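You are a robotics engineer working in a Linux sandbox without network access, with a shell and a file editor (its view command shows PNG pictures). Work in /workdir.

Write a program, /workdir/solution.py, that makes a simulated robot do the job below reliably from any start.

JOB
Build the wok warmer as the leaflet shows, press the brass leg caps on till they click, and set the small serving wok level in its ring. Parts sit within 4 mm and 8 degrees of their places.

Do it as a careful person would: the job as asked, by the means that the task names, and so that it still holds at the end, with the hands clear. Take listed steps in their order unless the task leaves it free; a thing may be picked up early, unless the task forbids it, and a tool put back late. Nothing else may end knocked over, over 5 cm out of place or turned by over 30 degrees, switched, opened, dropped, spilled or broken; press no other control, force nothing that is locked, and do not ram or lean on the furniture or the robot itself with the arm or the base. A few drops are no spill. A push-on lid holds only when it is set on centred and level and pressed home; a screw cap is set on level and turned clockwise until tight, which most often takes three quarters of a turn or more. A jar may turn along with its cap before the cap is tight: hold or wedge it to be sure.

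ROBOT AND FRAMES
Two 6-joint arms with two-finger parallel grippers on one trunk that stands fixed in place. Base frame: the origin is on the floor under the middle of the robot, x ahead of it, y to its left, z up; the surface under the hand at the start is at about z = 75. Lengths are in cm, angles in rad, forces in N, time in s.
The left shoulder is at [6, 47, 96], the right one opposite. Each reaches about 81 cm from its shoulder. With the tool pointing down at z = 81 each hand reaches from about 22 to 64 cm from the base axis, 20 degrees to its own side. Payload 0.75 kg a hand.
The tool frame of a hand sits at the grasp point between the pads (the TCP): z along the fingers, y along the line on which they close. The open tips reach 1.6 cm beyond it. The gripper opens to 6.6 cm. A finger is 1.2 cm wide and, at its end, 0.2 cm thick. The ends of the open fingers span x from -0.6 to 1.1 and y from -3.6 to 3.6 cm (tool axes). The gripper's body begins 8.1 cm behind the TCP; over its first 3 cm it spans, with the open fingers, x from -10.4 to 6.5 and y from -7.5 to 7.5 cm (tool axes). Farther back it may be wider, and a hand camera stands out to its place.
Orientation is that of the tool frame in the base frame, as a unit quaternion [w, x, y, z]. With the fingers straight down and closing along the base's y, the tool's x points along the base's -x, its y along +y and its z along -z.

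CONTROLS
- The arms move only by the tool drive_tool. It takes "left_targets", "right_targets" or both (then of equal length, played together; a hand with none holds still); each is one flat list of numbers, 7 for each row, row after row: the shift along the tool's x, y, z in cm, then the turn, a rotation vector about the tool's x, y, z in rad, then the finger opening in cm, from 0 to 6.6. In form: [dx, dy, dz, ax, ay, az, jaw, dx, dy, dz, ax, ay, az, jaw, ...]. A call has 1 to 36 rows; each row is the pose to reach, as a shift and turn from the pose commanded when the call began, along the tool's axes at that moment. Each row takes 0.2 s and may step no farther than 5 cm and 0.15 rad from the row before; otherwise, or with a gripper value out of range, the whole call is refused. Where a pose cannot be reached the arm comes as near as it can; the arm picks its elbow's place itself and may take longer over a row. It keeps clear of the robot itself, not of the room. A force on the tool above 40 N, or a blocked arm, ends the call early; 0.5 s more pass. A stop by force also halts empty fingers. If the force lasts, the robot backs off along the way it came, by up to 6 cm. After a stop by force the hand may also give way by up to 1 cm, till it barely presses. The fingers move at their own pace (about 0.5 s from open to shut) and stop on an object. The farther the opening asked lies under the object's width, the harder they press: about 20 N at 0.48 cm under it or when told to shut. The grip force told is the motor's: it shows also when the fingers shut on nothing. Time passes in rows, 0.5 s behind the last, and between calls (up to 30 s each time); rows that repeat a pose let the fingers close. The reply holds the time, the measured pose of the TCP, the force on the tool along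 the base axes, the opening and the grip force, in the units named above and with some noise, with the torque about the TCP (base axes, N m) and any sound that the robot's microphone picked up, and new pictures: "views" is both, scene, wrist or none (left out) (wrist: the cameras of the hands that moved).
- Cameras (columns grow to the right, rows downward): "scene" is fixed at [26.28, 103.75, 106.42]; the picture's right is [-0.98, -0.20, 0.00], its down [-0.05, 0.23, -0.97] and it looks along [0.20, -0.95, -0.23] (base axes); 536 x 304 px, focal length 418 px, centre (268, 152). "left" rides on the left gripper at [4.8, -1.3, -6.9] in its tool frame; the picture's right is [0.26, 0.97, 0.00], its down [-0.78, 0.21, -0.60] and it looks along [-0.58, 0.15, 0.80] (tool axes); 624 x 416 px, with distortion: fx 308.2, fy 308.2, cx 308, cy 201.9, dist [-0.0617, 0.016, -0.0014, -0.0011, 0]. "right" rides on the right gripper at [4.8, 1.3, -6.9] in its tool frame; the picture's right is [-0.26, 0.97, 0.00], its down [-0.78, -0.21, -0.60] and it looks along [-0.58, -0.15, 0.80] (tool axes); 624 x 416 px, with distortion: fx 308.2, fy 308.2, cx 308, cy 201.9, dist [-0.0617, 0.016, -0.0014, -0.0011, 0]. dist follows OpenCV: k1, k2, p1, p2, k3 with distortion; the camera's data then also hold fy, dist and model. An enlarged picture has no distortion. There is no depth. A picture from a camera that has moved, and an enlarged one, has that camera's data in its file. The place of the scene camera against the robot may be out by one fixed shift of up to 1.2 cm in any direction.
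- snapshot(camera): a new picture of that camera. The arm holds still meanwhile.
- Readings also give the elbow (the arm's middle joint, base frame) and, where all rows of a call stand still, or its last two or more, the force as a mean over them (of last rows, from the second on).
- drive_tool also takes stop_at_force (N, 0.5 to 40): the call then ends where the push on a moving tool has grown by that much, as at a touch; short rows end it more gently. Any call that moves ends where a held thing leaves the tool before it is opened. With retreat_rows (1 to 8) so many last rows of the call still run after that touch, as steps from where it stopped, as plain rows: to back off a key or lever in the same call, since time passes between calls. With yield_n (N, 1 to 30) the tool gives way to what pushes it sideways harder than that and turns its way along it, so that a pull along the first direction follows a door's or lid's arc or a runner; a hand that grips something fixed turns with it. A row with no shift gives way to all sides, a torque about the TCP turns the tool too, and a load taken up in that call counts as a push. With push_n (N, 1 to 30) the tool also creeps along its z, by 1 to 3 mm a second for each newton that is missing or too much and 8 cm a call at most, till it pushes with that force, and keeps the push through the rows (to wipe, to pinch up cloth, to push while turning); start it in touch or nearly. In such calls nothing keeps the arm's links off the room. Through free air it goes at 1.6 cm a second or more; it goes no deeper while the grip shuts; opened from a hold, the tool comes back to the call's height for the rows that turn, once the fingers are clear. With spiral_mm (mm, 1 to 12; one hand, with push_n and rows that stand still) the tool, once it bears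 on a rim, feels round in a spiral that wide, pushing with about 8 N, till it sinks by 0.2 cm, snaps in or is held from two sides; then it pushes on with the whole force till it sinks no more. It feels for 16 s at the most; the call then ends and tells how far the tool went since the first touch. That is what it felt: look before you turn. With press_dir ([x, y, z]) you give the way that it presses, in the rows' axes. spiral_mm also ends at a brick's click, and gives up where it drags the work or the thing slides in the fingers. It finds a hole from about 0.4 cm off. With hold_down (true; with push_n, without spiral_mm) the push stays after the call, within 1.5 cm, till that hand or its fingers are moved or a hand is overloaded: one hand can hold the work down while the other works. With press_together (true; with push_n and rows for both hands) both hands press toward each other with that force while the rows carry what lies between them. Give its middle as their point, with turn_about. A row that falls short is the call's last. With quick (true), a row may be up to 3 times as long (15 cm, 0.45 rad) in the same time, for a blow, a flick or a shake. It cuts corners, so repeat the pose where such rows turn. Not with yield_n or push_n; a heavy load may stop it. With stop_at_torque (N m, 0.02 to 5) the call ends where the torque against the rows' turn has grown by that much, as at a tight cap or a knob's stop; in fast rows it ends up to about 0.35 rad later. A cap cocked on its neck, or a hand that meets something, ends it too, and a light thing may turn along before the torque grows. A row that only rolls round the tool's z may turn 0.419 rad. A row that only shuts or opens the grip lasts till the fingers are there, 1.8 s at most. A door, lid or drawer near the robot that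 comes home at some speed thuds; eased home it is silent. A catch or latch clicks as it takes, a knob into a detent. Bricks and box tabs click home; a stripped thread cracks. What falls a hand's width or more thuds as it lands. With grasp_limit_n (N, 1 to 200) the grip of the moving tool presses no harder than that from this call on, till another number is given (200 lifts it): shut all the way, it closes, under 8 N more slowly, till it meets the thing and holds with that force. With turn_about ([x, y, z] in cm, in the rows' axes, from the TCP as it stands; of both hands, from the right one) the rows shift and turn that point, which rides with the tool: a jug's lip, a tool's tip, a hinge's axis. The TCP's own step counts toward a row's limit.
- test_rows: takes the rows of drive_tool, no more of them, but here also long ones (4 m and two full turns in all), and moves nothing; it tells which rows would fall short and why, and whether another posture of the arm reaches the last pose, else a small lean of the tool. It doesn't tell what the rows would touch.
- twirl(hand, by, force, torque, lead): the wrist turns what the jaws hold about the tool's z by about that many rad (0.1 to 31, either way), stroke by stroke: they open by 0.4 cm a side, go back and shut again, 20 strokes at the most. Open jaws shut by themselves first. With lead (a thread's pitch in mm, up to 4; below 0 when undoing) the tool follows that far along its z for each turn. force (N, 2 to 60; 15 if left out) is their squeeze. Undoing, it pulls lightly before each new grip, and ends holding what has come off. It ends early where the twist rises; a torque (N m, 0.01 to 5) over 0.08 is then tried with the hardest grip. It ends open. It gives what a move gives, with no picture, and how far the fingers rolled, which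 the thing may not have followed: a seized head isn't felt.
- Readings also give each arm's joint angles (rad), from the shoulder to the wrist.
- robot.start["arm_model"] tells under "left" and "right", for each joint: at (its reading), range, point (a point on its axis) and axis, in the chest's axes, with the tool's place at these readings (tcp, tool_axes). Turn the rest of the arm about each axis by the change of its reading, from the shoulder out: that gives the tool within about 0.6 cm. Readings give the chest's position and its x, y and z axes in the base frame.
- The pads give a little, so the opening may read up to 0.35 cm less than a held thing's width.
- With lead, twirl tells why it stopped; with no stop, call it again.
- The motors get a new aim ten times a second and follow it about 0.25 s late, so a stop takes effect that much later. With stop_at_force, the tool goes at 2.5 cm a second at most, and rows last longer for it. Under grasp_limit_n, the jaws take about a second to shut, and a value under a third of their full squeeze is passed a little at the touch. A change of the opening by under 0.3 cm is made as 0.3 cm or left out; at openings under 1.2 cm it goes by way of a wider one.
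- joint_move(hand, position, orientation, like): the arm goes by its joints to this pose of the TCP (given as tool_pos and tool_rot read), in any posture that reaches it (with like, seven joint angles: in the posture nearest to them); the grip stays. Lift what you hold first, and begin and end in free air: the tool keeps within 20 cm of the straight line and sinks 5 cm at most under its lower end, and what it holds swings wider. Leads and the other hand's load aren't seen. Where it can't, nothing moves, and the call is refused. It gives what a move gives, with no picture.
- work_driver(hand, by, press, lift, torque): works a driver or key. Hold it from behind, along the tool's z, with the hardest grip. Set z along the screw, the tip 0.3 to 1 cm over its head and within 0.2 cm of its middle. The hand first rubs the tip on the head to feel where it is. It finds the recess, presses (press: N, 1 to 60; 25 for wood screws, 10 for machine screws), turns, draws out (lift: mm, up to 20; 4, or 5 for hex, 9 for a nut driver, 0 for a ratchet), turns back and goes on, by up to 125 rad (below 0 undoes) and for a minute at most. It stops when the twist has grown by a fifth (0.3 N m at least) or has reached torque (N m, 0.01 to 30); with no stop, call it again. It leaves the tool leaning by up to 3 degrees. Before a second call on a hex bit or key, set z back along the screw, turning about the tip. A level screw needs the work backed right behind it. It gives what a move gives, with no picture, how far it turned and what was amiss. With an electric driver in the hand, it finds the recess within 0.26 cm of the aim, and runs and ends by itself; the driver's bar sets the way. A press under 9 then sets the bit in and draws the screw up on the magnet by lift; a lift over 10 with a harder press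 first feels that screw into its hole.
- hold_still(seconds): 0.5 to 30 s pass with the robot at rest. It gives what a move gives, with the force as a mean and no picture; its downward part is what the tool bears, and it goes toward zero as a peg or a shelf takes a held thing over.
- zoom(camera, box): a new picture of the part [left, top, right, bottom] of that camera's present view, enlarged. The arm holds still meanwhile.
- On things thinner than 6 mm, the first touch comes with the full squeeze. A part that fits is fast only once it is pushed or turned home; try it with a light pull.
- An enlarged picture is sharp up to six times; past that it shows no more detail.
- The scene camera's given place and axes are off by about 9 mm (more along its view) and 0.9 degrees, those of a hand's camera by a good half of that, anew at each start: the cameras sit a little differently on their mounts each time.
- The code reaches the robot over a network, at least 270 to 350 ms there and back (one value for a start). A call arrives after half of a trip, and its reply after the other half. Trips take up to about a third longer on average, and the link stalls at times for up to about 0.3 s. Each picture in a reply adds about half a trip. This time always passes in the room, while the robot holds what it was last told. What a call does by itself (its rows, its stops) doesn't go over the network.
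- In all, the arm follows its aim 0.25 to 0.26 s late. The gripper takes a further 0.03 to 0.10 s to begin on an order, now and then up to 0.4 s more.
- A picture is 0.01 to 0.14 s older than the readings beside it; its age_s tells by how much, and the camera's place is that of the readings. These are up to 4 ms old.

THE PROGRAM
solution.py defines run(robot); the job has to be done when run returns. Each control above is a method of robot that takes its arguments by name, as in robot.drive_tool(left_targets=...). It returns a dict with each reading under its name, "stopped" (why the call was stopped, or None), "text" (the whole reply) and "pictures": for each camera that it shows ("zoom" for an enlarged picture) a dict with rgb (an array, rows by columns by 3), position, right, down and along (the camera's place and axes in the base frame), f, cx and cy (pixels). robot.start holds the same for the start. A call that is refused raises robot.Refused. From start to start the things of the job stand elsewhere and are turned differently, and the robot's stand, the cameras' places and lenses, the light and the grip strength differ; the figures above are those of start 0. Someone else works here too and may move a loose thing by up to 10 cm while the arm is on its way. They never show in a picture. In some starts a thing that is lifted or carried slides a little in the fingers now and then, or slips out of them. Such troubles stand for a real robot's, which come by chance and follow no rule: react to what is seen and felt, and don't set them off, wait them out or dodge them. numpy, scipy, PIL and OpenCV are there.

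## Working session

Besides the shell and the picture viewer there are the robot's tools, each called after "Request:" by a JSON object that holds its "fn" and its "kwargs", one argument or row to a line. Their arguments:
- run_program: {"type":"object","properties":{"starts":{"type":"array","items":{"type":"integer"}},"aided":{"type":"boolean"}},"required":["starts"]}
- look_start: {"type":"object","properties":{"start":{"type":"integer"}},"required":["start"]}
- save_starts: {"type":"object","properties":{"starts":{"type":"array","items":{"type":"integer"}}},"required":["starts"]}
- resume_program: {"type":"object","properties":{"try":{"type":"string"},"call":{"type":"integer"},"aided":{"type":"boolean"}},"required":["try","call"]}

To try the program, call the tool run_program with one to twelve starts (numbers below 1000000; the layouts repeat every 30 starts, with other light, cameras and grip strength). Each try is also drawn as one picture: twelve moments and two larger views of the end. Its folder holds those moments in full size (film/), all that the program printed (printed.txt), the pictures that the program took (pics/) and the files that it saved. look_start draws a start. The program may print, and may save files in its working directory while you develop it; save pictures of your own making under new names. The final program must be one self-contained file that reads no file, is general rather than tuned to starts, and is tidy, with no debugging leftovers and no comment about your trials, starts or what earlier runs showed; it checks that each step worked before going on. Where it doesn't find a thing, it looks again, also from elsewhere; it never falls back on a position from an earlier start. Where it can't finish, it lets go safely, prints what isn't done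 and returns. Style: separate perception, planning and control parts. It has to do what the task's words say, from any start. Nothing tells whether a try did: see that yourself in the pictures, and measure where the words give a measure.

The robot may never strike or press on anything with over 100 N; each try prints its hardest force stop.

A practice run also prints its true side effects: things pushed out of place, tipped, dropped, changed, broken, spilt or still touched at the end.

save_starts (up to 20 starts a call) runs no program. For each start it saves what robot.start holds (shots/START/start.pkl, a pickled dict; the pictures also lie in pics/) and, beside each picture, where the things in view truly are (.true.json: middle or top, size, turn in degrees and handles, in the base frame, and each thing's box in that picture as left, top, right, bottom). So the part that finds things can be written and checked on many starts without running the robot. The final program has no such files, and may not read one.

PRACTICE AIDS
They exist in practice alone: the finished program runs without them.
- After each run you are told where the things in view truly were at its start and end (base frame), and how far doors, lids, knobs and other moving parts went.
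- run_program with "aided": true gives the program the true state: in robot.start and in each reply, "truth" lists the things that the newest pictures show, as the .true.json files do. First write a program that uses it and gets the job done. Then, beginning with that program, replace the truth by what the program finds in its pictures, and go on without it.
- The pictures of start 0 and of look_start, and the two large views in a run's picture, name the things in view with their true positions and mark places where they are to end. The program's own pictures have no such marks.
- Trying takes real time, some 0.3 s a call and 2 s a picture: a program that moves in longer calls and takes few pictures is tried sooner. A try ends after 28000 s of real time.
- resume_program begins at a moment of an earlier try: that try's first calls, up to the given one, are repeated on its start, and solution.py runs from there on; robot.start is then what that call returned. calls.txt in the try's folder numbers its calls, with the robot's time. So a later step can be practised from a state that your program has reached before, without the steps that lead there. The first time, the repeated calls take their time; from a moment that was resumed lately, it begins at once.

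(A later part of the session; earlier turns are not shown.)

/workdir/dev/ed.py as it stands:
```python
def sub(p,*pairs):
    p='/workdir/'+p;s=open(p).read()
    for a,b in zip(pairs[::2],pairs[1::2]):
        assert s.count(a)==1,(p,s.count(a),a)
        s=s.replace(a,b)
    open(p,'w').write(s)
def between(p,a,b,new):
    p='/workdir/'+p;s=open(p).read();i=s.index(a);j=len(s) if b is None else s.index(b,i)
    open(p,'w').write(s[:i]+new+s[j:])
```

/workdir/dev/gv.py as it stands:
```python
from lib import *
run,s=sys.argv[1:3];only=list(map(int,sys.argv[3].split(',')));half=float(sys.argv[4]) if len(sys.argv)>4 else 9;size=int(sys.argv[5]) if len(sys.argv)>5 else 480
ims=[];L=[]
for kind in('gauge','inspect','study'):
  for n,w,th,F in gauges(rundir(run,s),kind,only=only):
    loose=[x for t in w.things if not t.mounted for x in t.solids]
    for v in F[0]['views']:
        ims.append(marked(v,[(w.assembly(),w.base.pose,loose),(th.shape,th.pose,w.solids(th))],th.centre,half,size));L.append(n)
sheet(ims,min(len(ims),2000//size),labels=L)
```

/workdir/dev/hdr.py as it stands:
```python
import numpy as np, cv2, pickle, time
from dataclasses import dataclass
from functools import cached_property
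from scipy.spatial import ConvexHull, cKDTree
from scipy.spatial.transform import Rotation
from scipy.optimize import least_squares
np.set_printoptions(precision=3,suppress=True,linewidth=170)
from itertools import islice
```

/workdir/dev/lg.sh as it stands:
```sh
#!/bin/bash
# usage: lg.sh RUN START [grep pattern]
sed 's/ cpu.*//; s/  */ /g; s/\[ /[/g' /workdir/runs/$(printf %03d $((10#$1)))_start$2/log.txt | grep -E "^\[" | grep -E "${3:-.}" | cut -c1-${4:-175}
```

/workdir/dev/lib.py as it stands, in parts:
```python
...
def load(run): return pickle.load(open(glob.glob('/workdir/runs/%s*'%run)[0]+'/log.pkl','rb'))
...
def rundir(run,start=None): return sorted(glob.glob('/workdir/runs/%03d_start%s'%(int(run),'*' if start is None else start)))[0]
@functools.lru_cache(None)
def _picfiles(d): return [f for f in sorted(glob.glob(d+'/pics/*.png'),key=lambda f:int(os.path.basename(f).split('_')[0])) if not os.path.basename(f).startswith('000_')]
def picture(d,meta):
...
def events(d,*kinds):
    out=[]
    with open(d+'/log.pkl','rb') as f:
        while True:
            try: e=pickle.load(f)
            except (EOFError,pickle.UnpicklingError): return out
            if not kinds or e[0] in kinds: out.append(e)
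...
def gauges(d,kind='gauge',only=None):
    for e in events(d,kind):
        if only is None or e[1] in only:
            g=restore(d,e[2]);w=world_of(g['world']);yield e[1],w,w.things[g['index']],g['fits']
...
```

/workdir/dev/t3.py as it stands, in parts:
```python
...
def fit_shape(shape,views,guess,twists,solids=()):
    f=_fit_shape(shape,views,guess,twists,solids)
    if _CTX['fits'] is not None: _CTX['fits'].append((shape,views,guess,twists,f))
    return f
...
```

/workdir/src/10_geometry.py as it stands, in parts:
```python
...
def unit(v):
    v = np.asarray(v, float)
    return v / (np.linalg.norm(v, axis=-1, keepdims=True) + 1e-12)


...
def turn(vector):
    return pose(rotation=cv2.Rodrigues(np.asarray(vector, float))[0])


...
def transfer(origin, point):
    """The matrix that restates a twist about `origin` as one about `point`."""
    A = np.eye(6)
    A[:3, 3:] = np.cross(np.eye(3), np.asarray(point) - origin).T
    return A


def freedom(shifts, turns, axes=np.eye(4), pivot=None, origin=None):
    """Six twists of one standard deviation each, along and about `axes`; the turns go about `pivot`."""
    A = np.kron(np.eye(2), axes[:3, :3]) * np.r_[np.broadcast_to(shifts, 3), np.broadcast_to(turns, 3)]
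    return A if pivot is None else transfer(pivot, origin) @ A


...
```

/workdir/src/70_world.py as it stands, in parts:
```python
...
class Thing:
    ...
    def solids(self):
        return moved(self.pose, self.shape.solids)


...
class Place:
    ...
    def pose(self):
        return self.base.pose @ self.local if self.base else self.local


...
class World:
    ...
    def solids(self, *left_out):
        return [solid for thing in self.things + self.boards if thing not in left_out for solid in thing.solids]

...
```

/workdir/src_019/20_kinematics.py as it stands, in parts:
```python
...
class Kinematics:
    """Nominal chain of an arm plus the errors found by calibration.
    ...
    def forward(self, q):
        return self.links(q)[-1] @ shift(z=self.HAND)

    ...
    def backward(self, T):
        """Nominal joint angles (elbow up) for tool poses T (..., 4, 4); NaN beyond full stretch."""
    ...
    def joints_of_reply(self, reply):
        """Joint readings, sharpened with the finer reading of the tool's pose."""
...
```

```bash
cd /workdir; dev/lg.sh 020 3 . 260
```

```text
[0 0s] STATE wok ring
[0 0s] TAKE wok ring left xyz [37.54 33.5 77.15] tilt 0.3 yaw 2.3 pitch 0/0 cost 1.4 to xyz [38.15 6.02 83.8 ] tilt 0.3 yaw -79.8
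[4 1172s] inspect 0.78 moved [-0.04 0.03 0.12 0.16 -0.16 0.28] xyz [37.5 33.53 77.27] tilt 0.2 yaw 2.6 | 
[10 1180s] clasp width 3.65 off [0.05 -0. -0.01 0.32 -0.16 -0.09]
[17 1198s] gauge 0.73 moved [-0.1 -0.03 -0.13 0.05 0.16 -0.02] off place [-0.29 0.01 3.38 0.91 0.46 0.05] | 0.85/59[0.01 -0. 0.01 0.1 ] 0.52/416[-0.05 -0.07 0.01 -0.12]
[26 1208s] gauge 0.71 moved [-0.02 0.05 -0.03 -0.08 0.05 -0.19] off place [-0.12 0.11 2.23 0.35 -0.02 0.34] | 0.83/53[0.04 -0.02 0.06 0.02] 0.55/395[-0.06 -0.05 -0. 0.03] 0.52/445[-0.06 -0.05 -0.09 -0.05]
[32 1215s] lower hand off [0.08 -0.02 1.07 0.16 -0.4 0.14]
[34 1216s] gauge 0.65 0.65 0.66 moved [-0.07 0.09 -0.11 -0.07 0.04 -0.14] off place [0.01 0.08 0.96 0.1 -0.36 0. ] | 0.83/61[0.03 0.02 0.05 -0.24] 0.51/363[-0.07 -0.04 -0.1 0.07]
[34 1216s] thread True
[37 1222s] seat True hand off [0.1 -0.11 0.15 -0.14 -0.43 0.07] force [-0.7 0.3 14.1]
[42 1228s] gauge 0.66 0.66 0.65 moved [-0.08 0.13 -0.06 -0.31 0.42 -0.14] off place [0.02 0.02 0.1 -0.45 -0.02 -0.07] | 0.66/122[0.01 -0.03 -0.01 0.06] 0.48/368[-0.05 0. -0.07 -0.06]
[42 1228s] STATE leg cap
[42 1228s] TAKE leg cap right xyz [54.04 -30.66 75.89] tilt 0.8 yaw -0.0 pitch 40/40 cost 4.6 to xyz [42.59 12.41 84.38] tilt 0.3 yaw -79.8
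[45 1242s] inspect 0.87 moved [-0.03 0.12 -0.02 0.13 0.28 0.07] xyz [54.01 -30.53 75.87] tilt 0.8 yaw 0.1 | 
[52 1251s] clasp width 1.48 off [-0.21 -0.01 -0.17 0.12 0.2 -0.19]
[60 1272s] gauge 0.84 moved [-0.11 0.09 0.17 0.63 -0.37 -0.29] off place [0.09 -0.15 2.61 -1.1 -1.28 -0. ] | 0.80/110[0.02 -0.08 0.05 -0.16] 0.56/524[0.2 -0.11 0.19 0.09]
[69 1284s] gauge 0.63 0.62 0.62 moved [-0.04 -0.01 -0.03 -0.41 0.32 -0. ] off place [0.31 -0.1 1.78 -0.1 0.05 -0. ] | 0.82/124[0.05 -0.08 0.07 -0.1 ] 0.55/527[0.19 -0.07 0.2 0.08] 0.57/588[0.11 0.09 0.24 0.34]
[75 1291s] lower hand off [0.08 0.22 1.09 0.42 -1.06 0.01]
[77 1292s] gauge 0.46 0.82 moved [-0.32 -0.32 -0.1 -0.52 0.75 -0.08] off place [-0.23 -0.1 0.99 -0.1 -0.31 -0. ] | 0.73/121[0.17 0.09 0.1 -0.39] 0.47/541[0.24 0.06 0.19 -0.31]
[77 1292s] thread False
[81 1297s] gauge 0.82 moved [0.22 0.11 0.1 0.22 -0.29 -0.13] off place [-0.01 -0.09 2.41 -0.37 -0.99 0. ] | 0.82/112[0.04 -0.05 0.06 -0.01] 0.57/609[0.1 0.05 0.22 0.34]
[90 1309s] gauge 0.80 moved [-0.02 0.04 -0.04 -0.14 0.18 -0.17] off place [0.11 -0.05 1.46 -0.53 -0.05 -0. ] | 0.79/121[0.06 -0.06 0.05 -0.05] 0.56/589[0.08 0.07 0.22 0.35] 0.53/562[0.19 -0.1 0.2 0.14]
[94 1314s] lower hand off [0.08 0.04 0.68 0.44 -0.42 0. ]
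[96 1315s] gauge 0.77 moved [0.03 0.01 -0.11 -0.43 0.51 -0.02] off place [0.11 0.05 0.58 0.01 0.08 0. ] | 0.74/119[0.03 -0.07 0.1 -0.15] 0.54/539[0.2 -0.09 0.21 0.14]
[96 1315s] thread True
[98 1319s] seat True hand off [0.06 0.12 0.11 0.49 -0.24 0. ] force [3.3 6.3 9.4]
[103 1327s] STOPPED stopped in row 4 (right hand): the force on the tool passed its limit at 40 N (the readings are from after the stop); the commanded pose is now the measured one ]] stops so far: 1, the hardest at 40 N stopped in row 4 (right hand): the forc
[104 1329s] press False
[108 1333s] gauge 0.86 moved [0.04 0.02 0.21 2.97 -2.72 0.37] off place [-0.46 -0.42 2.24 2.02 -0.34 -0.01] | 0.75/134[0.06 -0.01 0.07 -0.17] 0.57/557[0.18 -0.08 0.19 0.22]
[117 1347s] gauge 0.68 moved [0. 0.05 -0.06 -0.91 0.43 0.11] off place [0.08 0.16 1.51 -0.94 0.2 -0.01] | 0.76/125[0.06 -0.03 0.09 -0.25] 0.54/559[0.19 -0.08 0.2 0.24] 0.57/572[0.12 0.05 0.19 0.62]
[123 1355s] lower hand off [0.06 -0.01 1.13 0.18 -0.67 0. ]
[125 1356s] gauge 0.72 moved [-0.07 -0.05 -0.1 -0.02 0.13 -0.01] off place [-0.01 -0.06 1.03 0.16 -0.54 0. ] | 0.75/122[0.08 0.01 0.08 -0.28] 0.58/546[0.13 0.05 0.18 0.64]
[125 1356s] thread False
[127 1360s] TROUBLE the leg cap does not go in | persist:2331 mount:2397 deliver:2285
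[129 1363s] AGAIN to xyz [42.59 12.41 84.38] tilt 0.3 yaw -79.8
[133 1368s] gauge 0.84 moved [0.01 0.01 -0.05 -0.79 0.19 -0.49] off place [0.22 0.09 4.09 -0.16 -0.26 -0. ] | 0.71/67[0.02 -0.09 0.11 -0.17] 0.60/668[0.2 -0.02 0.22 0.29]
[142 1380s] gauge 0.81 moved [0.01 0.03 0.02 0.3 -0.15 -0.09] off place [0.1 -0.04 1.89 0.37 0.07 0. ] | 0.70/121[0.05 -0.03 0.08 -0.09] 0.58/641[0.2 -0.02 0.22 0.32] 0.58/599[0.17 0.05 0.17 0.96]
[148 1387s] lower hand off [-0.01 0.02 0.46 0.1 -0.47 0. ]
[150 1388s] gauge 0.75 moved [-0.02 -0.05 -0.05 -0.35 0.18 0. ] off place [-0.02 -0.03 0.41 -0.25 -0.3 -0. ] | 0.79/123[0.05 -0.02 0.08 -0.13] 0.59/524[0.11 0.05 0.16 0.57]
[150 1388s] thread True
[153 1393s] seat True hand off [0.02 -0.16 0.11 -0.38 -0.14 -0. ] force [4.7 6.9 13.5]
[159 1403s] STOPPED stopped in row 3 (right hand): the force on the tool passed its limit at 40 N (the readings are from after the stop); the commanded pose is now the measured one ]] stops so far: 2, the hardest at 40 N stopped in row 3 (right hand): the forc
[160 1404s] press False
[164 1409s] gauge 0.82 moved [0.01 0.02 0.08 0.34 0.09 0.01] off place [-0.4 -1.02 2.07 -2.8 0.92 -0.04] | 0.78/139[0.02 -0.09 0.09 0.15] 0.62/601[0.15 0.02 0.2 0.34]
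[173 1422s] gauge 0.80 moved [-0.02 0.07 -0.04 0.1 0.02 -0.14] off place [0.1 0.02 1.66 0.74 0.61 0. ] | 0.73/124[0.07 -0.08 0.07 0.21] 0.62/591[0.14 0.02 0.2 0.33] 0.56/524[0.18 -0.09 0.22 0.39]
[179 1429s] lower hand off [0.22 0.25 1.05 1.2 -0.14 0. ]
[181 1430s] gauge 0.79 moved [0.04 0.05 -0.04 0.66 -0.26 0. ] off place [0.26 0.31 1.01 1.86 -0.4 0. ] | 0.86/112[0.05 -0.05 0.1 0.13] 0.56/499[0.21 -0.1 0.23 0.42]
[181 1430s] thread False
[185 1435s] gauge 0.82 moved [-0. -0.05 0.14 -0.71 0.49 0.02] off place [0.45 0.44 3. 2.07 -0.21 -0. ] | 0.86/72[0.03 -0.08 0.07 0.03] 0.55/533[0.19 -0.1 0.2 0.43]
[194 1449s] gauge 0.58 0.67 moved [-0.02 0.06 -0.06 -0.83 -0.75 1.39] off place [0.02 0.07 1.65 -1.17 -1.26 -0.01] | 0.75/124[0.08 -0.06 0.06 0.11] 0.55/515[0.19 -0.1 0.19 0.42] 0.58/559[0.14 0.04 0.19 0.27]
[200 1458s] lower hand off [0. -0.02 0.61 -0.13 0.2 -0. ]
[202 1459s] gauge 0.75 moved [-0.05 -0.05 -0.11 -0.07 0.17 -0.03] off place [-0.05 -0.08 0.5 -0.2 0.37 -0. ] | 0.81/124[0.02 -0.06 0.08 0.09] 0.57/513[0.12 0.04 0.16 0.3 ]
[202 1459s] thread True
[205 1464s] seat True hand off [-0.03 -0.24 0.12 -0.87 0.12 -0.01] force [-0.9 -2.3 11.3]
[211 1474s] STOPPED stopped in row 4 (right hand): the force on the tool passed its limit at 44 N (the readings are from after the stop); the commanded pose is now the measured one ]] stops so far: 3, the hardest at 44 N stopped in row 4 (right hand): the forc
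[212 1475s] press False
[214 1478s] TROUBLE the leg cap does not go in | persist:2331 mount:2397 deliver:2285
[216 1481s] AGAIN to xyz [42.14 -21.96 76.66] tilt 4.1 yaw -33.8
[218 1487s] gauge 0.80 moved [-0.11 0.27 -0.03 1.73 2.03 -0.13] off place [-0.1 0.71 2.52 3.25 1.92 -0.17] | 
[222 1492s] seat True hand off [-0.09 0.02 -0.05 0.12 0.02 -0. ] force [1.3 0.1 2.7]
[225 1497s] TAKE leg cap right xyz [42.06 -21.94 76.6 ] tilt 4.0 yaw 26.2 pitch 27/30 cost 4.2 to xyz [42.59 12.41 84.38] tilt 0.3 yaw -79.8
[228 1507s] inspect 0.26 moved [0. 0. 0. 0. 0. 0.] xyz [42.06 -21.94 76.6 ] tilt 4.0 yaw 26.2 | 
[228 1507s] TROUBLE the leg cap is not where it was | persist:2331 mount:2396 take:2162 inspect:1970
[228 1507s] Traceback (most recent call last):
```

View /workdir/runs/020_start3/film.png

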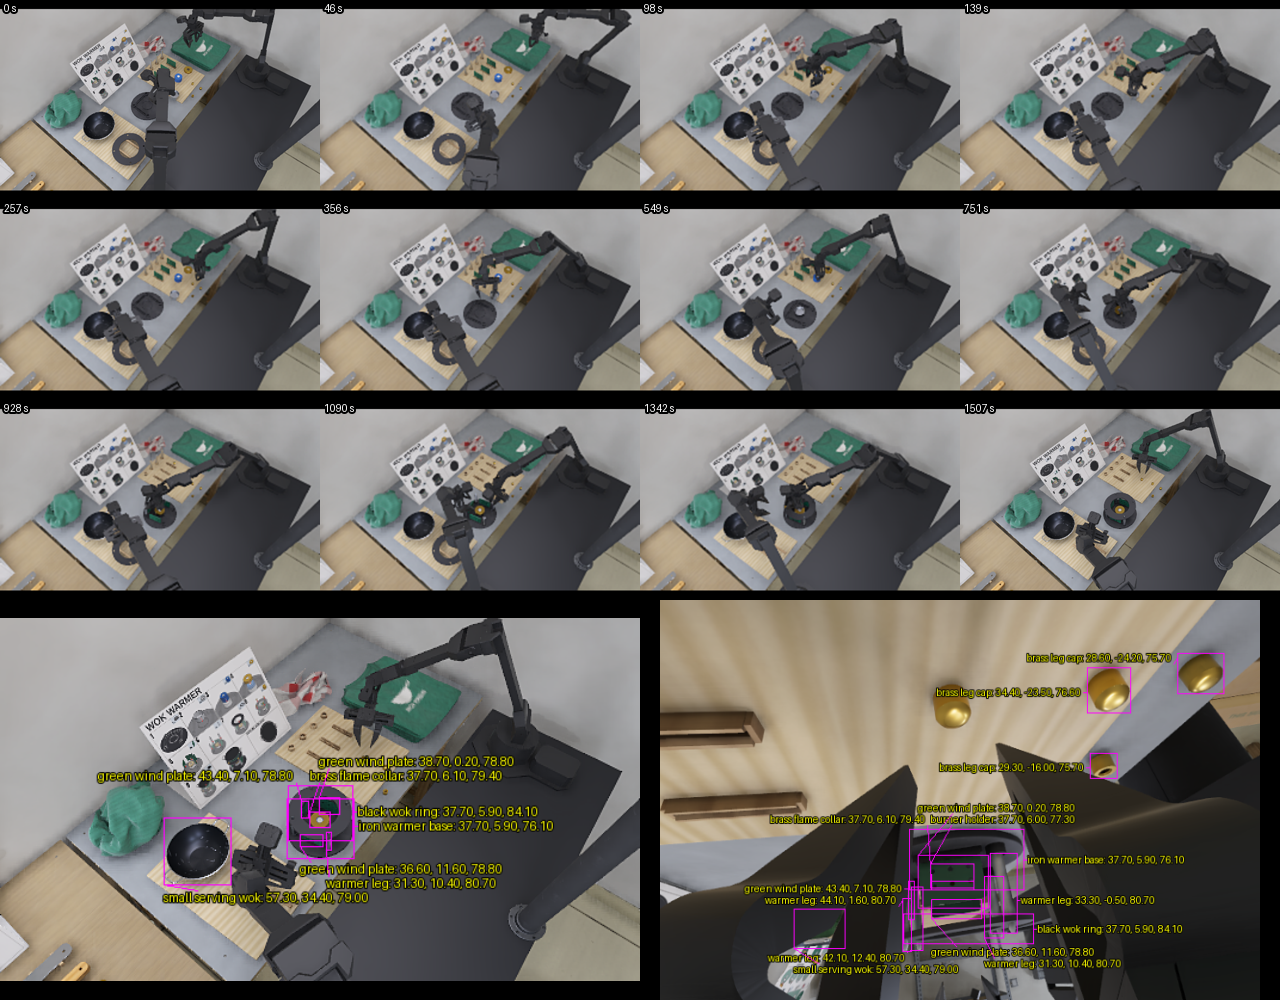

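```bash
cd /workdir/dev; python - <<'EOF'
from lib import *
d=rundir(20,3)
for kind,n,e in events(d,'call'):
    r=e['reply']
    if 95<=n<=108 or 150<=n<=161 or 202<=n<=212:
        caps=[t['centre'] for t in r.get('truth',[]) if 'cap' in t['name'] and t['centre'][2]>80] if r.get('pictures') else ''
        print(n,e['name'],r.get('right_tool_pos'),r.get('right_wrist_force'),r.get('right_width'),r.get('sound'),caps)
    if n in(102,103): print(r['text'][:1500]); print(list(r))
EOF
```

```text
95 drive_tool [41.1, 13.06, 86.72] [0.3, 1.1, 2.1] 1.48 None []
96 zoom None None None None []
97 drive_tool [41.04, 13.05, 86.27] [-0.1, 0.2, 3.9] 1.48 None 
98 drive_tool [41.0, 13.11, 86.25] [3.3, 6.3, 9.4] 1.48 None 
99 drive_tool [40.82, 12.92, 86.14] [0.7, 0.5, 15.4] 1.48 None 
100 drive_tool [40.75, 12.85, 86.1] [0.2, -0.4, 20.8] 1.48 None 
101 drive_tool [40.75, 12.76, 86.11] [3.0, 3.1, 25.2] 1.48 None 
102 drive_tool [40.74, 12.71, 86.13] [0.7, 0.3, 29.8] 1.48 None 
t: 1325.6
left_tool_pos: [48.79, 20.5, 91.22]
left_tool_rot: [0.171, 0.835, 0.356, -0.383]
left_wrist_force: [-4.0, 0.0, 0.6]
left_torque: [-0.08, -0.05, 0.07]
left_width: 6.55
left_grasp_force: 0.0
left_joint angles: [0.281, 0.836, 0.0, 0.988, 0.761, 1.74, -2.089]
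left_elbow: [31.21, 39.7, 111.71]
right_tool_pos: [40.74, 12.71, 86.13]
right_tool_rot: [0.325, -0.465, 0.812, 0.137]
right_wrist_force: [0.7, 0.3, 29.8]
right_torque: [0.34, -0.2, 0.02]
right_width: 1.48
right_grasp_force: 25.5
right_joint angles: [1.073, 0.906, 0.0, 0.958, -0.187, 0.571, 0.152]
right_elbow: [19.0, -23.0, 109.79]
right joints allow a turn about the tool's z of: [2.793, -3.142]
chest position: [-0.03, 0.02, 96.0]
chest axes: [[1.0, 0.0, 0.0004], [0.0, 1.0, 0.0001], [-0.0004, -0.0001, 1.0]]
['stopped', 'text', 't', 'left_tool_pos', 'left_tool_rot', 'left_wrist_force', 'left_torque', 'left_width', 'left_grasp_force', 'left_joint angles', 'left_elbow', 'right_tool_pos', 'right_tool_rot', 'right_wrist_force', 'right_torque', 'right_width', 'right_grasp_force', 'right_joint angles', 'right_elbow', "right joints allow a turn about the tool's z of", 'chest position', 'chest axes', 'truth', 'pictures']
103 drive_tool [40.71, 12.65, 86.2] [-2.0, -3.1, -0.3] 1.48 None 
t: 1327.4
left_tool_pos: [48.79, 20.5, 91.21]
left_tool_rot: [0.171, 0.835, 0.356, -0.383]
left_wrist_force: [-4.4, 0.2, -1.4]
left_torque: [-0.04, -0.15, 0.12]
left_width: 6.55
left_grasp_force: 0.1
left_joint angles: [0.281, 0.838, 0.0, 0.986, 0.761, 1.74, -2.089]
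left_elbow: [31.21, 39.7, 111.71]
right_tool_pos: [40.71, 12.65, 86.2]
right_tool_rot: [0.323, -0.464, 0.813, 0.138]
right_wrist_force: [-2.0, -3.1, -0.3]
right_torque: [0.1, 0.01, -0.01]
right_width: 1.48
right_grasp_force: 25.5
right_joint angles: [1.073, 0.904, 0.0, 0.958, -0.185, 0.574, 0.154]
right_elbow: [19.0, -22.99, 109.89]
right joints allow a turn about the tool's z of: [2.793, -3.142]
chest position: [0.0, 0.02, 96.0]
chest axes: [[1.0, 0.0, 0.0], [0.0, 1.0, 0.0], [0.0, 0.0, 1.0]]
stops so far: 1, the hardest at 40 N
stopped in row 4 (right hand): the force on the tool passed its limit at 40 N (the readings are from after the stop); the commanded pose is now the measured one
['stopped', 'text', 't', 'left_tool_pos', 'left_tool_rot', 'left_wrist_force', 'left_torque', 'left_width', 'left_grasp_force', 'left_joint angles', 'left_elbow', 'right_tool_pos', 'right_tool_rot', 'right_wrist_force', 'right_torque', 'right_width', 'right_grasp_force', 'right_joint angles', 'right_elbow', "right joints allow a turn about the tool's z of", 'chest position', 'chest axes', 'stops so far', 'stopped in row 4 (right hand)', 'truth', 'pictures']
104 drive_tool [40.72, 12.66, 86.22] [-0.3, -2.9, -0.4] 1.48 None 
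105 drive_tool [40.72, 12.64, 86.22] [-2.6, -5.4, -0.8] 1.48 None 
106 drive_tool [40.66, 12.55, 88.17] [1.2, 2.1, -4.9] 1.48 None 
107 drive_tool [40.67, 12.56, 88.23] [0.5, 3.2, -4.1] 1.48 None []
108 zoom None None None None []
150 zoom None None None None []
151 drive_tool [41.34, 12.79, 85.91] [-2.4, -3.6, 4.3] 1.48 None 
152 drive_tool [41.37, 12.74, 85.9] [-5.9, -7.9, 5.3] 1.48 None 
153 drive_tool [41.38, 12.7, 85.84] [4.7, 6.9, 13.5] 1.48 None 
154 drive_tool [41.23, 12.43, 85.88] [-2.5, -2.9, 15.2] 1.48 None 
155 drive_tool [41.22, 12.38, 85.88] [4.5, 8.1, 20.4] 1.48 None 
156 drive_tool [41.18, 12.29, 85.9] [3.2, 5.1, 25.1] 1.48 None 
157 drive_tool [41.17, 12.19, 85.88] [6.3, 10.8, 30.0] 1.48 None 
158 drive_tool [41.14, 11.99, 85.88] [0.0, 0.3, 36.5] 1.48 None 
159 drive_tool [41.11, 12.02, 85.96] [-1.7, -1.7, 0.9] 1.48 None 
160 drive_tool [41.12, 12.03, 86.0] [-0.6, -0.7, 1.2] 1.48 None 
161 drive_tool [41.12, 12.03, 86.01] [0.2, 0.9, 0.6] 1.48 None 
202 zoom None None None None []
203 drive_tool [41.31, 12.72, 85.92] [-1.8, -3.2, 2.3] 1.45 None 
204 drive_tool [41.33, 12.83, 85.85] [-0.8, -1.8, 6.8] 1.45 None 
205 drive_tool [41.34, 12.61, 85.84] [-0.9, -2.3, 11.3] 1.45 None 
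206 drive_tool [41.21, 12.37, 85.89] [2.4, 5.4, 13.9] 1.45 None 
207 drive_tool [41.12, 12.28, 85.86] [2.8, 4.7, 17.9] 1.45 None 
208 drive_tool [41.1, 12.1, 85.89] [0.4, 0.5, 23.1] 1.45 None 
209 drive_tool [41.08, 12.0, 85.89] [-1.0, 0.4, 27.0] 1.45 None 
210 drive_tool [41.07, 11.96, 85.89] [4.3, 6.2, 34.8] 1.45 None 
211 drive_tool [41.05, 11.93, 85.95] [-3.3, -3.2, 0.9] 1.45 None 
212 drive_tool [41.06, 11.95, 85.99] [-3.6, -4.2, -0.3] 1.45 None 
```

```bash
cd /workdir/dev; python gv.py 20 3 69,77,96,108 3 330 && echo ok
```

```text
Traceback (most recent call last):
  File "/workdir/dev/gv.py", line 5, in <module>
    for n,w,th,F in gauges(rundir(run,s),kind,only=only):
                    ~~~~~~^^^^^^^^^^^^^^^^^^^^^^^^^^^^^^
  File "/workdir/dev/lib.py", line 63, in gauges
    g=restore(d,e[2]);w=world_of(g['world']);yield e[1],w,w.things[g['index']],g['fits']
  File "/workdir/dev/lib.py", line 46, in restore
    return {a:restore(d,b) for a,b in o.items()}
              ~~~~~~~^^^^^
  File "/workdir/dev/lib.py", line 36, in restore
    if isinstance(o,list): return [restore(d,v) for v in o]
                                   ~~~~~~~^^^^^
  File "/workdir/dev/lib.py", line 46, in restore
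    return {a:restore(d,b) for a,b in o.items()}
              ~~~~~~~^^^^^
  File "/workdir/dev/lib.py", line 36, in restore
    if isinstance(o,list): return [restore(d,v) for v in o]
                                   ~~~~~~~^^^^^
  File "/workdir/dev/lib.py", line 44, in restore
    h=restore(d,o['hands']); v=View(picture(d,o['meta']),o['camera'],h[:2],h[2:],o['margin']); v.meta=o['meta']; v.play=o.get('play',v.play); return v
                                    ~~~~~~~^^^^^^^^^^^^^
  File "/workdir/dev/lib.py", line 33, in picture
    assert meta['name'] in os.path.basename(f),(f,meta['name'])
           ^^^^^^^^^^^^^^^^^^^^^^^^^^^^^^^^^^^
AssertionError: ('/workdir/runs/020_start3/pics/763_zoom.png', 'right')
```

```bash
cd /workdir/runs/020_start3; ls pics | head -20; ls pics/*.png | wc -l; head -3 calls.txt; sed -n 640,665p calls.txt; cd /workdir/dev; python - <<'EOF'
from lib import *
d=rundir(20,3)
k=0
for kind,n,e in events(d,'call'):
    r=e['reply']
    if r.get('pictures') and k<8: k+=1; print(n,e['name'],[(c,p['index']) for c,p in r['pictures'].items()])
    if n in (95,107): print([(t['name'],t['centre']) for t in r['truth']])
    if n==96: print(list(r))
EOF
```

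```text
702_right.json
702_right.png
706_left.json
706_left.png
718_left.json
718_left.png
719_zoom.json
719_zoom.png
725_left.json
725_left.png
726_zoom.json
726_zoom.png
728_zoom.json
728_zoom.png
736_left.json
736_left.png
737_zoom.json
737_zoom.png
744_left.json
744_left.png
56
1 1.9 s drive_tool
2 4.3 s drive_tool
3 5.4 s drive_tool
640 1153.2 s drive_tool
641 1154.9 s drive_tool
642 1156.3 s drive_tool
643 1158.7 s drive_tool
644 1159.7 s drive_tool
645 1161.0 s drive_tool
646 1168.0 s drive_tool
647 1170.1 s drive_tool
648 1171.1 s drive_tool
649 1172.1 s drive_tool
650 1173.5 s drive_tool
651 1174.8 s drive_tool
652 1175.8 s drive_tool
653 1177.0 s drive_tool
654 1178.2 s drive_tool
655 1179.7 s drive_tool
656 1181.3 s drive_tool
657 1182.5 s drive_tool
658 1186.6 s drive_tool
659 1191.1 s drive_tool
660 1197.0 s drive_tool
661 1198.1 s drive_tool
662 1198.5 s zoom
663 1200.0 s drive_tool
664 1201.0 s drive_tool
665 1202.2 s drive_tool
4 drive_tool [('left', 0)]
16 drive_tool [('left', 1)]
17 zoom [('zoom', 2)]
23 drive_tool [('left', 3)]
24 zoom [('zoom', 4)]
26 zoom [('zoom', 5)]
33 drive_tool [('left', 6)]
34 zoom [('zoom', 7)]
[('iron warmer base', [37.7, 6.0, 76.1]), ('burner holder', [37.7, 6.0, 77.3]), ('blue fuel cell', [37.7, 6.0, 78.0]), ('brass flame collar', [37.7, 6.1, 79.4]), ('green wind plate', [36.6, 11.7, 78.8]), ('green wind plate', [43.4, 7.1, 78.8]), ('green wind plate', [38.7, 0.2, 78.8]), ('warmer leg', [42.1, 12.4, 80.7]), ('warmer leg', [33.3, -0.4, 80.7]), ('warmer leg', [44.1, 1.6, 80.7]), ('warmer leg', [31.3, 10.4, 80.7]), ('black wok ring', [37.7, 5.9, 84.1]), ('small serving wok', [57.3, 34.4, 79.0]), ('brass leg cap', [28.6, -24.2, 75.7]), ('brass leg cap', [34.4, -23.5, 76.6]), ('brass leg cap', [29.3, -16.0, 75.7])]
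['stopped', 'text', '1.91 times; it has an f, cx and cy of its own', 'truth', 'pictures']
[('iron warmer base', [37.7, 6.0, 76.1]), ('burner holder', [37.7, 6.0, 77.3]), ('blue fuel cell', [37.7, 6.0, 78.0]), ('brass flame collar', [37.7, 6.1, 79.4]), ('green wind plate', [36.6, 11.7, 78.8]), ('green wind plate', [43.4, 7.1, 78.8]), ('green wind plate', [38.7, 0.2, 78.8]), ('warmer leg', [42.1, 12.3, 80.7]), ('warmer leg', [33.3, -0.4, 80.7]), ('warmer leg', [44.1, 1.6, 80.7]), ('warmer leg', [31.3, 10.4, 80.7]), ('black wok ring', [37.7, 6.0, 84.1]), ('small serving wok', [57.3, 34.4, 79.0]), ('brass leg cap', [28.6, -24.2, 75.7]), ('brass leg cap', [34.4, -23.5, 76.6]), ('brass leg cap', [29.3, -16.0, 75.7])]
```

```bash
cd /workdir/dev; python - <<'EOF'
from ed import *
sub('dev/lib.py',"if not os.path.basename(f).startswith('000_')]","if not os.path.basename(f).startswith('000_')][0 if glob.glob(d+'/pics/000_*') else 1:]")
EOF
python gv.py 20 3 69,77,96,108,150 2.5 330 && echo ok
```

```text
ok
```

View /workdir/m.png

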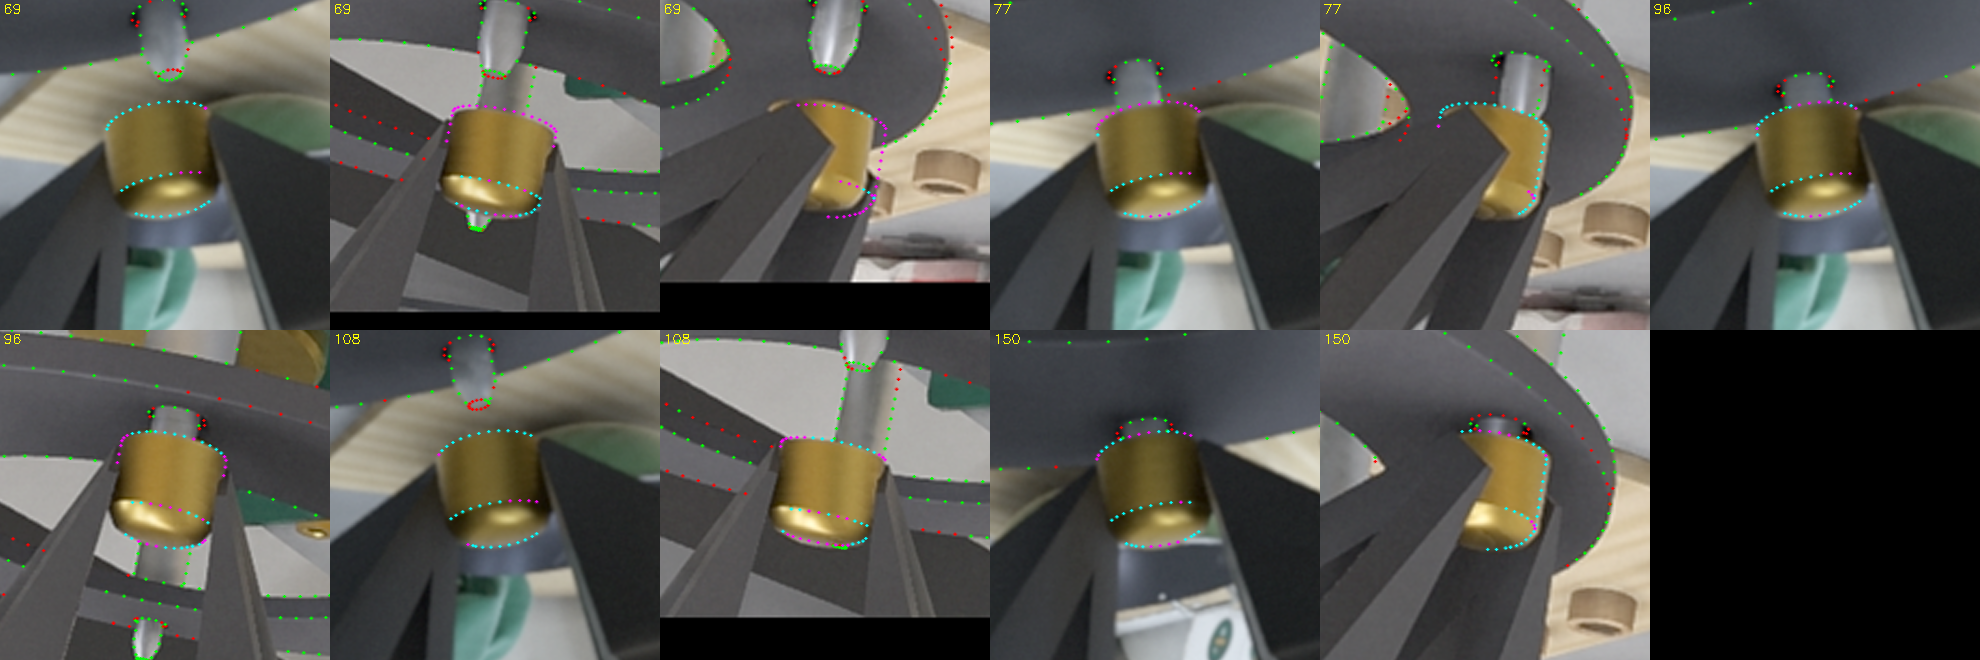

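```bash
cd /workdir/dev; python - <<'EOF'
from lib import *
d=rundir(20,3)
for kind,n,e in events(d,'call'):
    r=e['reply']
    if 60<=n<=81 and 'right_tool_pos' in r: print(n,r['t'],e['name'],list(e['args'])[0][:5],r.get('right_tool_pos'),r.get('right_wrist_force'),r.get('right_width'),r['chest position'])
for n,w,th,F in gauges(d,only=[60,69,77,81,90,194]):
    V=F[0]['views'];print(n,'result',th.pose[:3,3])
    for k,v in enumerate(V):
        f=fit_shape(th.shape,[v],th.pose,freedom(.3,.03),w.solids(th));ray=unit(th.centre-v.eye);dd=f.pose[:3,3]-th.pose[:3,3]
        print('  view',k,'sup %.2f'%f.support,f.count,'ray',ray,'across',dd-ray*(ray@dd),'along %.2f'%(ray@dd),'play',np.linalg.norm((transfer(v.eye,th.centre)@v.play)[:3],axis=1))
    for sub in ([1,2],[0,1],[0,2]):
        if len(V)>2:
            f=fit_shape(th.shape,[V[i] for i in sub],th.pose,freedom(.3,.03),w.solids(th));print('  ',sub,'%.2f'%f.support,f.pose[:3,3]-th.pose[:3,3])
EOF
```

```text
61 1273.4 drive_tool right [41.44, 12.72, 88.82] [0.1, 0.4, -3.9] 1.48 [0.0, 0.02, 96.0]
62 1274.4 drive_tool right [40.71, 12.79, 88.02] [1.3, 4.9, 1.5] 1.48 [0.0, 0.02, 96.0]
63 1275.5 drive_tool right [41.26, 12.61, 87.7] [-6.3, -8.3, 0.9] 1.48 [0.0, 0.02, 96.0]
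64 1276.6 drive_tool right [40.84, 13.09, 87.98] [-4.2, -9.2, 0.6] 1.48 [0.0, 0.02, 96.0]
65 1277.6 drive_tool right [41.31, 12.84, 87.93] [1.7, 1.3, 1.0] 1.48 [0.0, 0.02, 96.0]
66 1278.7 drive_tool right [41.37, 12.79, 87.91] [0.6, 2.4, 0.6] 1.48 [0.0, 0.02, 96.0]
68 1283.5 drive_tool left_ [41.34, 12.74, 87.79] [0.7, 0.8, 0.5] 1.48 [0.0, 0.02, 96.0]
70 1285.8 drive_tool right [40.83, 13.05, 87.75] [-3.2, -5.0, 1.0] 1.48 [0.0, 0.02, 96.0]
71 1286.8 drive_tool right [41.22, 12.76, 87.49] [0.5, 1.6, 1.4] 1.48 [0.0, 0.02, 96.0]
72 1287.8 drive_tool right [40.84, 12.96, 87.34] [-0.4, -0.1, 1.3] 1.48 [0.0, 0.02, 96.0]
73 1288.8 drive_tool right [40.87, 12.87, 87.14] [1.4, 2.3, 2.9] 1.48 [0.0, 0.02, 96.0]
74 1289.9 drive_tool right [40.92, 12.92, 87.14] [-3.4, -5.4, 5.2] 1.48 [0.0, 0.02, 96.0]
75 1291.3 drive_tool right [41.02, 13.06, 87.1] [-1.7, -3.0, 6.2] 1.48 [-0.01, 0.02, 96.0]
76 1292.3 drive_tool right [41.03, 13.05, 87.11] [-5.1, -8.3, 5.9] 1.48 [-0.01, 0.02, 96.0]
78 1294.7 drive_tool right [41.06, 13.03, 87.1] [0.5, 2.7, 0.3] 1.48 [0.0, 0.02, 96.0]
79 1296.4 drive_tool right [41.05, 12.96, 88.44] [0.4, 1.1, -4.9] 1.48 [0.0, 0.02, 96.0]
80 1297.4 drive_tool right [41.07, 12.98, 88.5] [1.0, 1.0, -4.5] 1.48 [0.0, 0.02, 96.0]
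60 result [42.68  12.257 86.982]
  view 0 sup 0.87 36 ray [ 0.663  0.675 -0.323] across [ 0.008 -0.006  0.003] along 0.04 play [0.043 0.044 0.035]
  view 1 sup 0.82 45 ray [-0.575 -0.801 -0.163] across [-0.004  0.005 -0.009] along 0.15 play [0.037 0.036 0.027]
69 result [42.891 12.31  86.153]
  view 0 sup 0.85 37 ray [ 0.659  0.681 -0.319] across [ 0.008 -0.004  0.008] along 0.05 play [0.041 0.042 0.033]
  view 1 sup 0.82 49 ray [-0.565 -0.799 -0.207] across [-0.004 -0.001  0.014] along 0.15 play [0.035 0.035 0.027]
  view 2 sup 0.78 29 ray [ 0.447 -0.856 -0.26 ] across [-0.212 -0.086 -0.081] along 0.07 play [0.035 0.036 0.027]
   [1, 2] 0.82 [-0.171 -0.215 -0.08 ]
   [0, 1] 0.83 [-0.008 -0.015  0.012]
   [0, 2] 0.53 [ 0.024  0.028 -0.019]
77 result [42.352 12.304 85.365]
  view 0 sup 0.82 35 ray [ 0.662  0.685 -0.304] across [ 0.005 -0.002  0.007] along 0.15 play [0.047 0.048 0.037]
  view 1 sup 0.84 33 ray [ 0.445 -0.848 -0.287] across [ 0.001 -0.002  0.006] along 0.02 play [0.034 0.036 0.027]
81 result [42.581 12.316 86.785]
  view 0 sup 0.83 36 ray [ 0.665  0.683 -0.304] across [ 0.011 -0.008  0.006] along 0.10 play [0.044 0.044 0.034]
  view 1 sup 0.89 26 ray [ 0.442 -0.866 -0.232] across [-0.01  -0.002 -0.013] along 0.05 play [0.036 0.037 0.027]
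90 result [42.696 12.359 85.839]
  view 0 sup 0.79 36 ray [ 0.667  0.674 -0.316] across [0.007 0.009 0.033] along 0.11 play [0.043 0.042 0.033]
  view 1 sup 0.78 30 ray [ 0.444 -0.856 -0.266] across [-0.045 -0.03   0.022] along 0.04 play [0.034 0.035 0.027]
  view 2 sup 0.86 45 ray [-0.562 -0.786 -0.256] across [ 0.024 -0.001 -0.049] along 0.11 play [0.035 0.035 0.027]
   [1, 2] 0.84 [-0.009 -0.061 -0.039]
   [0, 1] 0.80 [-0.044 -0.017  0.037]
   [0, 2] 0.82 [ 0.098  0.103 -0.014]
194 result [42.607 12.472 86.027]
  view 0 sup 0.76 34 ray [ 0.47   0.82  -0.328] across [ 0.062 -0.024  0.029] along 0.07 play [0.039 0.044 0.033]
  view 1 sup 0.81 31 ray [-0.591 -0.783 -0.193] across [ 0.018 -0.018  0.018] along 0.11 play [0.035 0.035 0.027]
  view 2 sup 0.76 20 ray [ 0.429 -0.863 -0.268] across [-0.12  -0.034 -0.081] along 0.05 play [0.034 0.035 0.027]
   [1, 2] 0.62 [-0.093 -0.141 -0.057]
   [0, 1] 0.79 [0.045 0.008 0.029]
   [0, 2] 0.59 [-0.012  0.098 -0.028]
```

```bash
cd /workdir/dev; cat ctl1.py | head -40; cat > ct2.py <<'EOF'
from lib import *
np.set_printoptions(precision=1,suppress=True,linewidth=200)
def trace(d,side):
    """commanded joints (integrated) and measured joints per call"""
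    E=events(d,'call','start');s=E[0][2]['reply']
    if 'arm_model' not in s: s=pickle.load(open(glob.glob(d+'/state_0.pkl')[0],'rb'))['start']
    ch=Kinematics(side,s);q=ch.joints_of_reply(E[0][2]['reply']);C=ch.forward(q);out=[]
    for kind,n,e in E[1:]:
        r=e['reply']
        if side+'_tool_pos' not in r: continue
        t=e['args'].get(side+'_targets');q=ch.joints_of_reply(r)
        if t is not None:
            t=np.array(t[-7:]);C=C@pose(t[:3],turn(t[3:6])[:3,:3])
        if r['stopped'] and t is not None: C=ch.forward(q)
        out.append((n,r['t'],t is not None,ch.backward(C),q,np.array(r[side+'_wrist_force'])))
    return out
if __name__=='__main__':
    o=trace(rundir(sys.argv[1],sys.argv[2]),sys.argv[3]);a,b=map(int,sys.argv[4:6])
    for p,c in zip(o,o[1:]):
        if a<=c[0]<=b: print(c[0],c[1],'*' if c[2] else ' ','daim',(c[3]-p[3])*1e3,'dq',(c[4]-p[4])*1e3,'lag',(c[3]-c[4])*1e3)
EOF
python ct2.py 20 3 right 60 98
```

```text
class Arm:
    BAND = np.array([3.0, 13.0, 8.0, 3.0, 3.5, 3.0]) * 1e-3
    def __init__(self, robot, side):
        self.robot, self.side = robot, side
        self.kin = Kinematics(side, robot.start)
        self.band = self.BAND.copy()
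        self.read(robot.start)
        self.aim = self.q.copy()
        self.way = np.zeros(6)
        self.jaw = 6.6
    def read(self, reply):
        self.reply = reply
        self.q = self.kin.joints_of_reply(reply)
        self.width = reply[self.side + "_width"]
        self.force = np.array(reply.get(self.side + "_mean force", reply[self.side + "_wrist_force"]))
    @property
    def pose(self): return self.kin.tool(self.q)
    def send(self, aims, hold=1, **options):
        poses=[self.kin.forward(q) for q in aims]
        poses+=[poses[-1]]*hold; aims=list(aims)+[aims[-1]]*hold
        while poses:
            origin=inverse(self.kin.forward(self.aim)); rows=[]
            for T in poses[:36]:
                D=origin@T; w=rotation_vector(D)
                if np.linalg.norm(w)>2.8: break
                rows.append([*D[:3,3],*w,self.jaw])
            n=len(rows)
            reply=self.robot.drive_tool(**{self.side+"_targets":[float(v) for r in rows for v in r]},**options)
            self.read(reply); self.aim=np.array(aims[n-1]); poses=poses[n:]; aims=aims[n:]
            if reply['stopped'] or 'out of reach' in reply['text']: print('STOP',reply['stopped'],reply['text'][-400:]); break
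        return reply
    def follow(self, qs, free=True, hold=1, dead=0.0012, **options):
        q0=self.q.copy(); way=self.way.copy(); aims=[]; last=q0.copy(); aim=self.aim.copy()
        for q in qs:
            moving=np.abs(q-last)>dead
            way=np.where(moving,np.sign(q-last),way); last=np.where(moving,q,last)
            aim=np.where(moving,q+way*self.band,aim); aims.append(aim)
        dense=[];prev=self.aim
        for a in aims:
            d=difference(self.kin.forward(a),self.kin.forward(prev))
61 1273.4 * daim [-14.2 -26.7 -10.3  49.1  -7.  -25.4] dq [-13.4  -0.7  -0.2  48.4 -10.1 -28.3] lag [ 0.6 -3.9 -1.4 -0.8 -6.4  3.6]
62 1274.4 * daim [ 13.2  29.8  20.6 -14.4  -5.3  17.9] dq [ 13.4   0.4  22.6 -23.5 -10.5  28.4] lag [ 0.4 25.5 -3.3  8.2 -1.2 -7. ]
63 1275.5 * daim [-12.2   5.7  -0.3  17.5 -18.3 -18.7] dq [-11.7   7.1  -1.7  18.  -10.2 -21.3] lag [-0.1 24.2 -1.9  7.7 -9.3 -4.4]
64 1276.6 * daim [ 13.3  -0.1   0.  -22.5  -7.8  23.6] dq [ 11.    1.9  -8.6 -15.5  -1.6  18.3] lag [  2.2  22.2   6.7   0.7 -15.5   1. ]
65 1277.6 * daim [-11.5   0.1   1.1  16.5  10.6 -17.4] dq [ -9.5  -0.4   3.1  10.6  -5.5 -15.4] lag [ 0.3 22.8  4.7  6.6  0.6 -1. ]
66 1278.7 * daim [0. 0. 0. 0. 0. 0.] dq [-1.2  0.1  0.3  0.4  0.1  0.8] lag [ 1.5 22.7  4.5  6.2  0.5 -1.8]
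68 1283.5   daim [0. 0. 0. 0. 0. 0.] dq [ 0.2  0.8  1.  -0.   2.2 -0.8] lag [ 1.3 21.9  3.5  6.2 -1.8 -1. ]
70 1285.8 * daim [ 10.5   0.1  14.4 -12.9 -18.5  17. ] dq [10.1  0.8  0.  -9.  -0.3 15.8] lag [  1.7  21.2  17.9   2.3 -20.    0.3]
71 1286.8 * daim [-10.5   0.4  11.    7.3 -11.5 -10.5] dq [ -7.8  -0.5  10.6   2.  -11.9  -6.3] lag [ -1.   22.1  18.3   7.7 -19.6  -4. ]
72 1287.8 * daim [ 9.2 -0.   2.2  0.1 -1.2  7.9] dq [ 5.3  0.7  4.   3.7 -6.3  9.1] lag [  2.9  21.4  16.4   4.1 -14.4  -5.2]
73 1288.8 * daim [  0.    5.8   2.7 -19.   -2.9   5.5] dq [-0.3 -0.1  6.6 -5.3 -4.7 -4.8] lag [  3.1  27.2  12.5  -9.6 -12.7   5.1]
74 1289.9 * daim [ -0.    6.3  -0.2 -12.   -5.9  10.4] dq [  0.9   0.7   1.5 -10.5  -7.    4.8] lag [  2.2  32.8  10.9 -11.1 -11.6  10.8]
75 1291.3 * daim [-0.   4.8  2.7 -6.4 -6.7  6.4] dq [  0.9   2.5   1.7 -11.3 -14.7   6.5] lag [ 1.3 35.  11.8 -6.2 -3.6 10.8]
76 1292.3 * daim [0. 0. 0. 0. 0. 0.] dq [ 0.6  0.4 -1.3 -4.3  1.6  7.1] lag [ 0.7 34.6 13.1 -1.9 -5.2  3.7]
78 1294.7 * daim [ -0.5 -20.6  -7.6  -5.1  -4.2  -1.1] dq [ 0.3  0.2  0.  -5.5  0.6 -1.8] lag [ -0.1  13.8   5.5  -1.5 -10.    4.4]
79 1296.4 * daim [  0.2 -34.7 -27.3   5.6  45.5 -14.6] dq [  0.5 -17.2 -13.7   5.   33.3 -11.5] lag [-0.4 -3.7 -8.2 -0.9  2.3  1.3]
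80 1297.4 * daim [0. 0. 0. 0. 0. 0.] dq [-0.2 -0.7 -0.3  0.2  0.   0.7] lag [-0.2 -3.  -7.9 -1.1  2.2  0.7]
82 1299.4 * daim [ -7.2  26.9 -19.1  31.5  19.  -17.5] dq [ -6.5  -0.6 -23.4  24.5  24.1 -11.7] lag [-0.8 24.6 -3.7  5.9 -2.9 -5.1]
83 1300.4 * daim [  7.7   7.9  25.9   5.2 -23.9  -4.5] dq [  3.7   3.8  13.4  11.7 -15.3 -14.7] lag [  3.2  28.6   8.8  -0.7 -11.5   5.1]
84 1301.7 * daim [  0.   10.7   3.6 -24.8 -13.4  28.3] dq [  0.7  13.8   0.2 -17.  -12.4  21.9] lag [  2.6  25.5  12.2  -8.5 -12.5  11.5]
85 1302.7 * daim [ 0.   0.   0.  -6.5  0.   4.7] dq [-0.2  0.1  0.8  0.7 -2.9  0. ] lag [  2.8  25.4  11.4 -15.7  -9.6  16.1]
86 1303.7 * daim [ 0.  -0.   0.  -6.7  0.   4.1] dq [ -0.2   1.7  -0.1 -16.6   4.4  17.3] lag [  3.   23.7  11.5  -5.7 -14.    2.9]
87 1304.8 * daim [0. 0. 0. 0. 0. 0.] dq [-0.   0.1  0.  -0.  -0.1  0. ] lag [  3.   23.6  11.5  -5.7 -13.9   2.9]
89 1309.3   daim [0. 0. 0. 0. 0. 0.] dq [ 0.4  1.  -0.9  0.3  0.6 -0.7] lag [  2.5  22.5  12.4  -6.  -14.5   3.6]
91 1311.3 * daim [ 1.5  0.   1.9 10.5 -1.9  0.7] dq [ 0.3 -0.1  0.4  5.1 -0.   1.5] lag [  3.8  22.7  13.9  -0.6 -16.4   2.8]
92 1312.3 * daim [ -0.    0.3  13.3  -8.8 -18.7   2.2] dq [  0.3   0.7   9.7  -1.3 -16.8   0.4] lag [  3.5  22.2  17.5  -8.1 -18.3   4.6]
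93 1313.3 * daim [ -0.    5.7  10.8  -3.7 -13.8   4.3] dq [ -0.4   0.3  16.9  -3.  -19.5   2. ] lag [  3.8  27.6  11.3  -8.8 -12.6   6.9]
94 1314.3 * daim [ -0.    3.8  -0.2  -1.1 -10.3   1.4] dq [  0.2  -0.2   6.7  -8.9 -15.4   9.7] lag [ 3.5 31.6  4.5 -1.1 -7.5 -1.4]
95 1315.4 * daim [0. 0. 0. 0. 0. 0.] dq [ 0.3  0.4  0.4 -2.2 -0.5  0.7] lag [ 3.2 31.1  4.   1.2 -7.  -2. ]
97 1317.5 * daim [  2.   -0.2  27.4 -17.7 -30.2  15.7] dq [  1.    2.   14.1  -9.7 -20.7   8.6] lag [  4.2  28.9  17.3  -6.9 -16.5   5. ]
98 1319.1 * daim [-0.1  6.9  4.2 12.7 19.6 -6.6] dq [-0.  -0.6  4.1  3.3 -9.  -2.2] lag [ 4.2 36.4 17.4  2.5 12.1  0.6]
```

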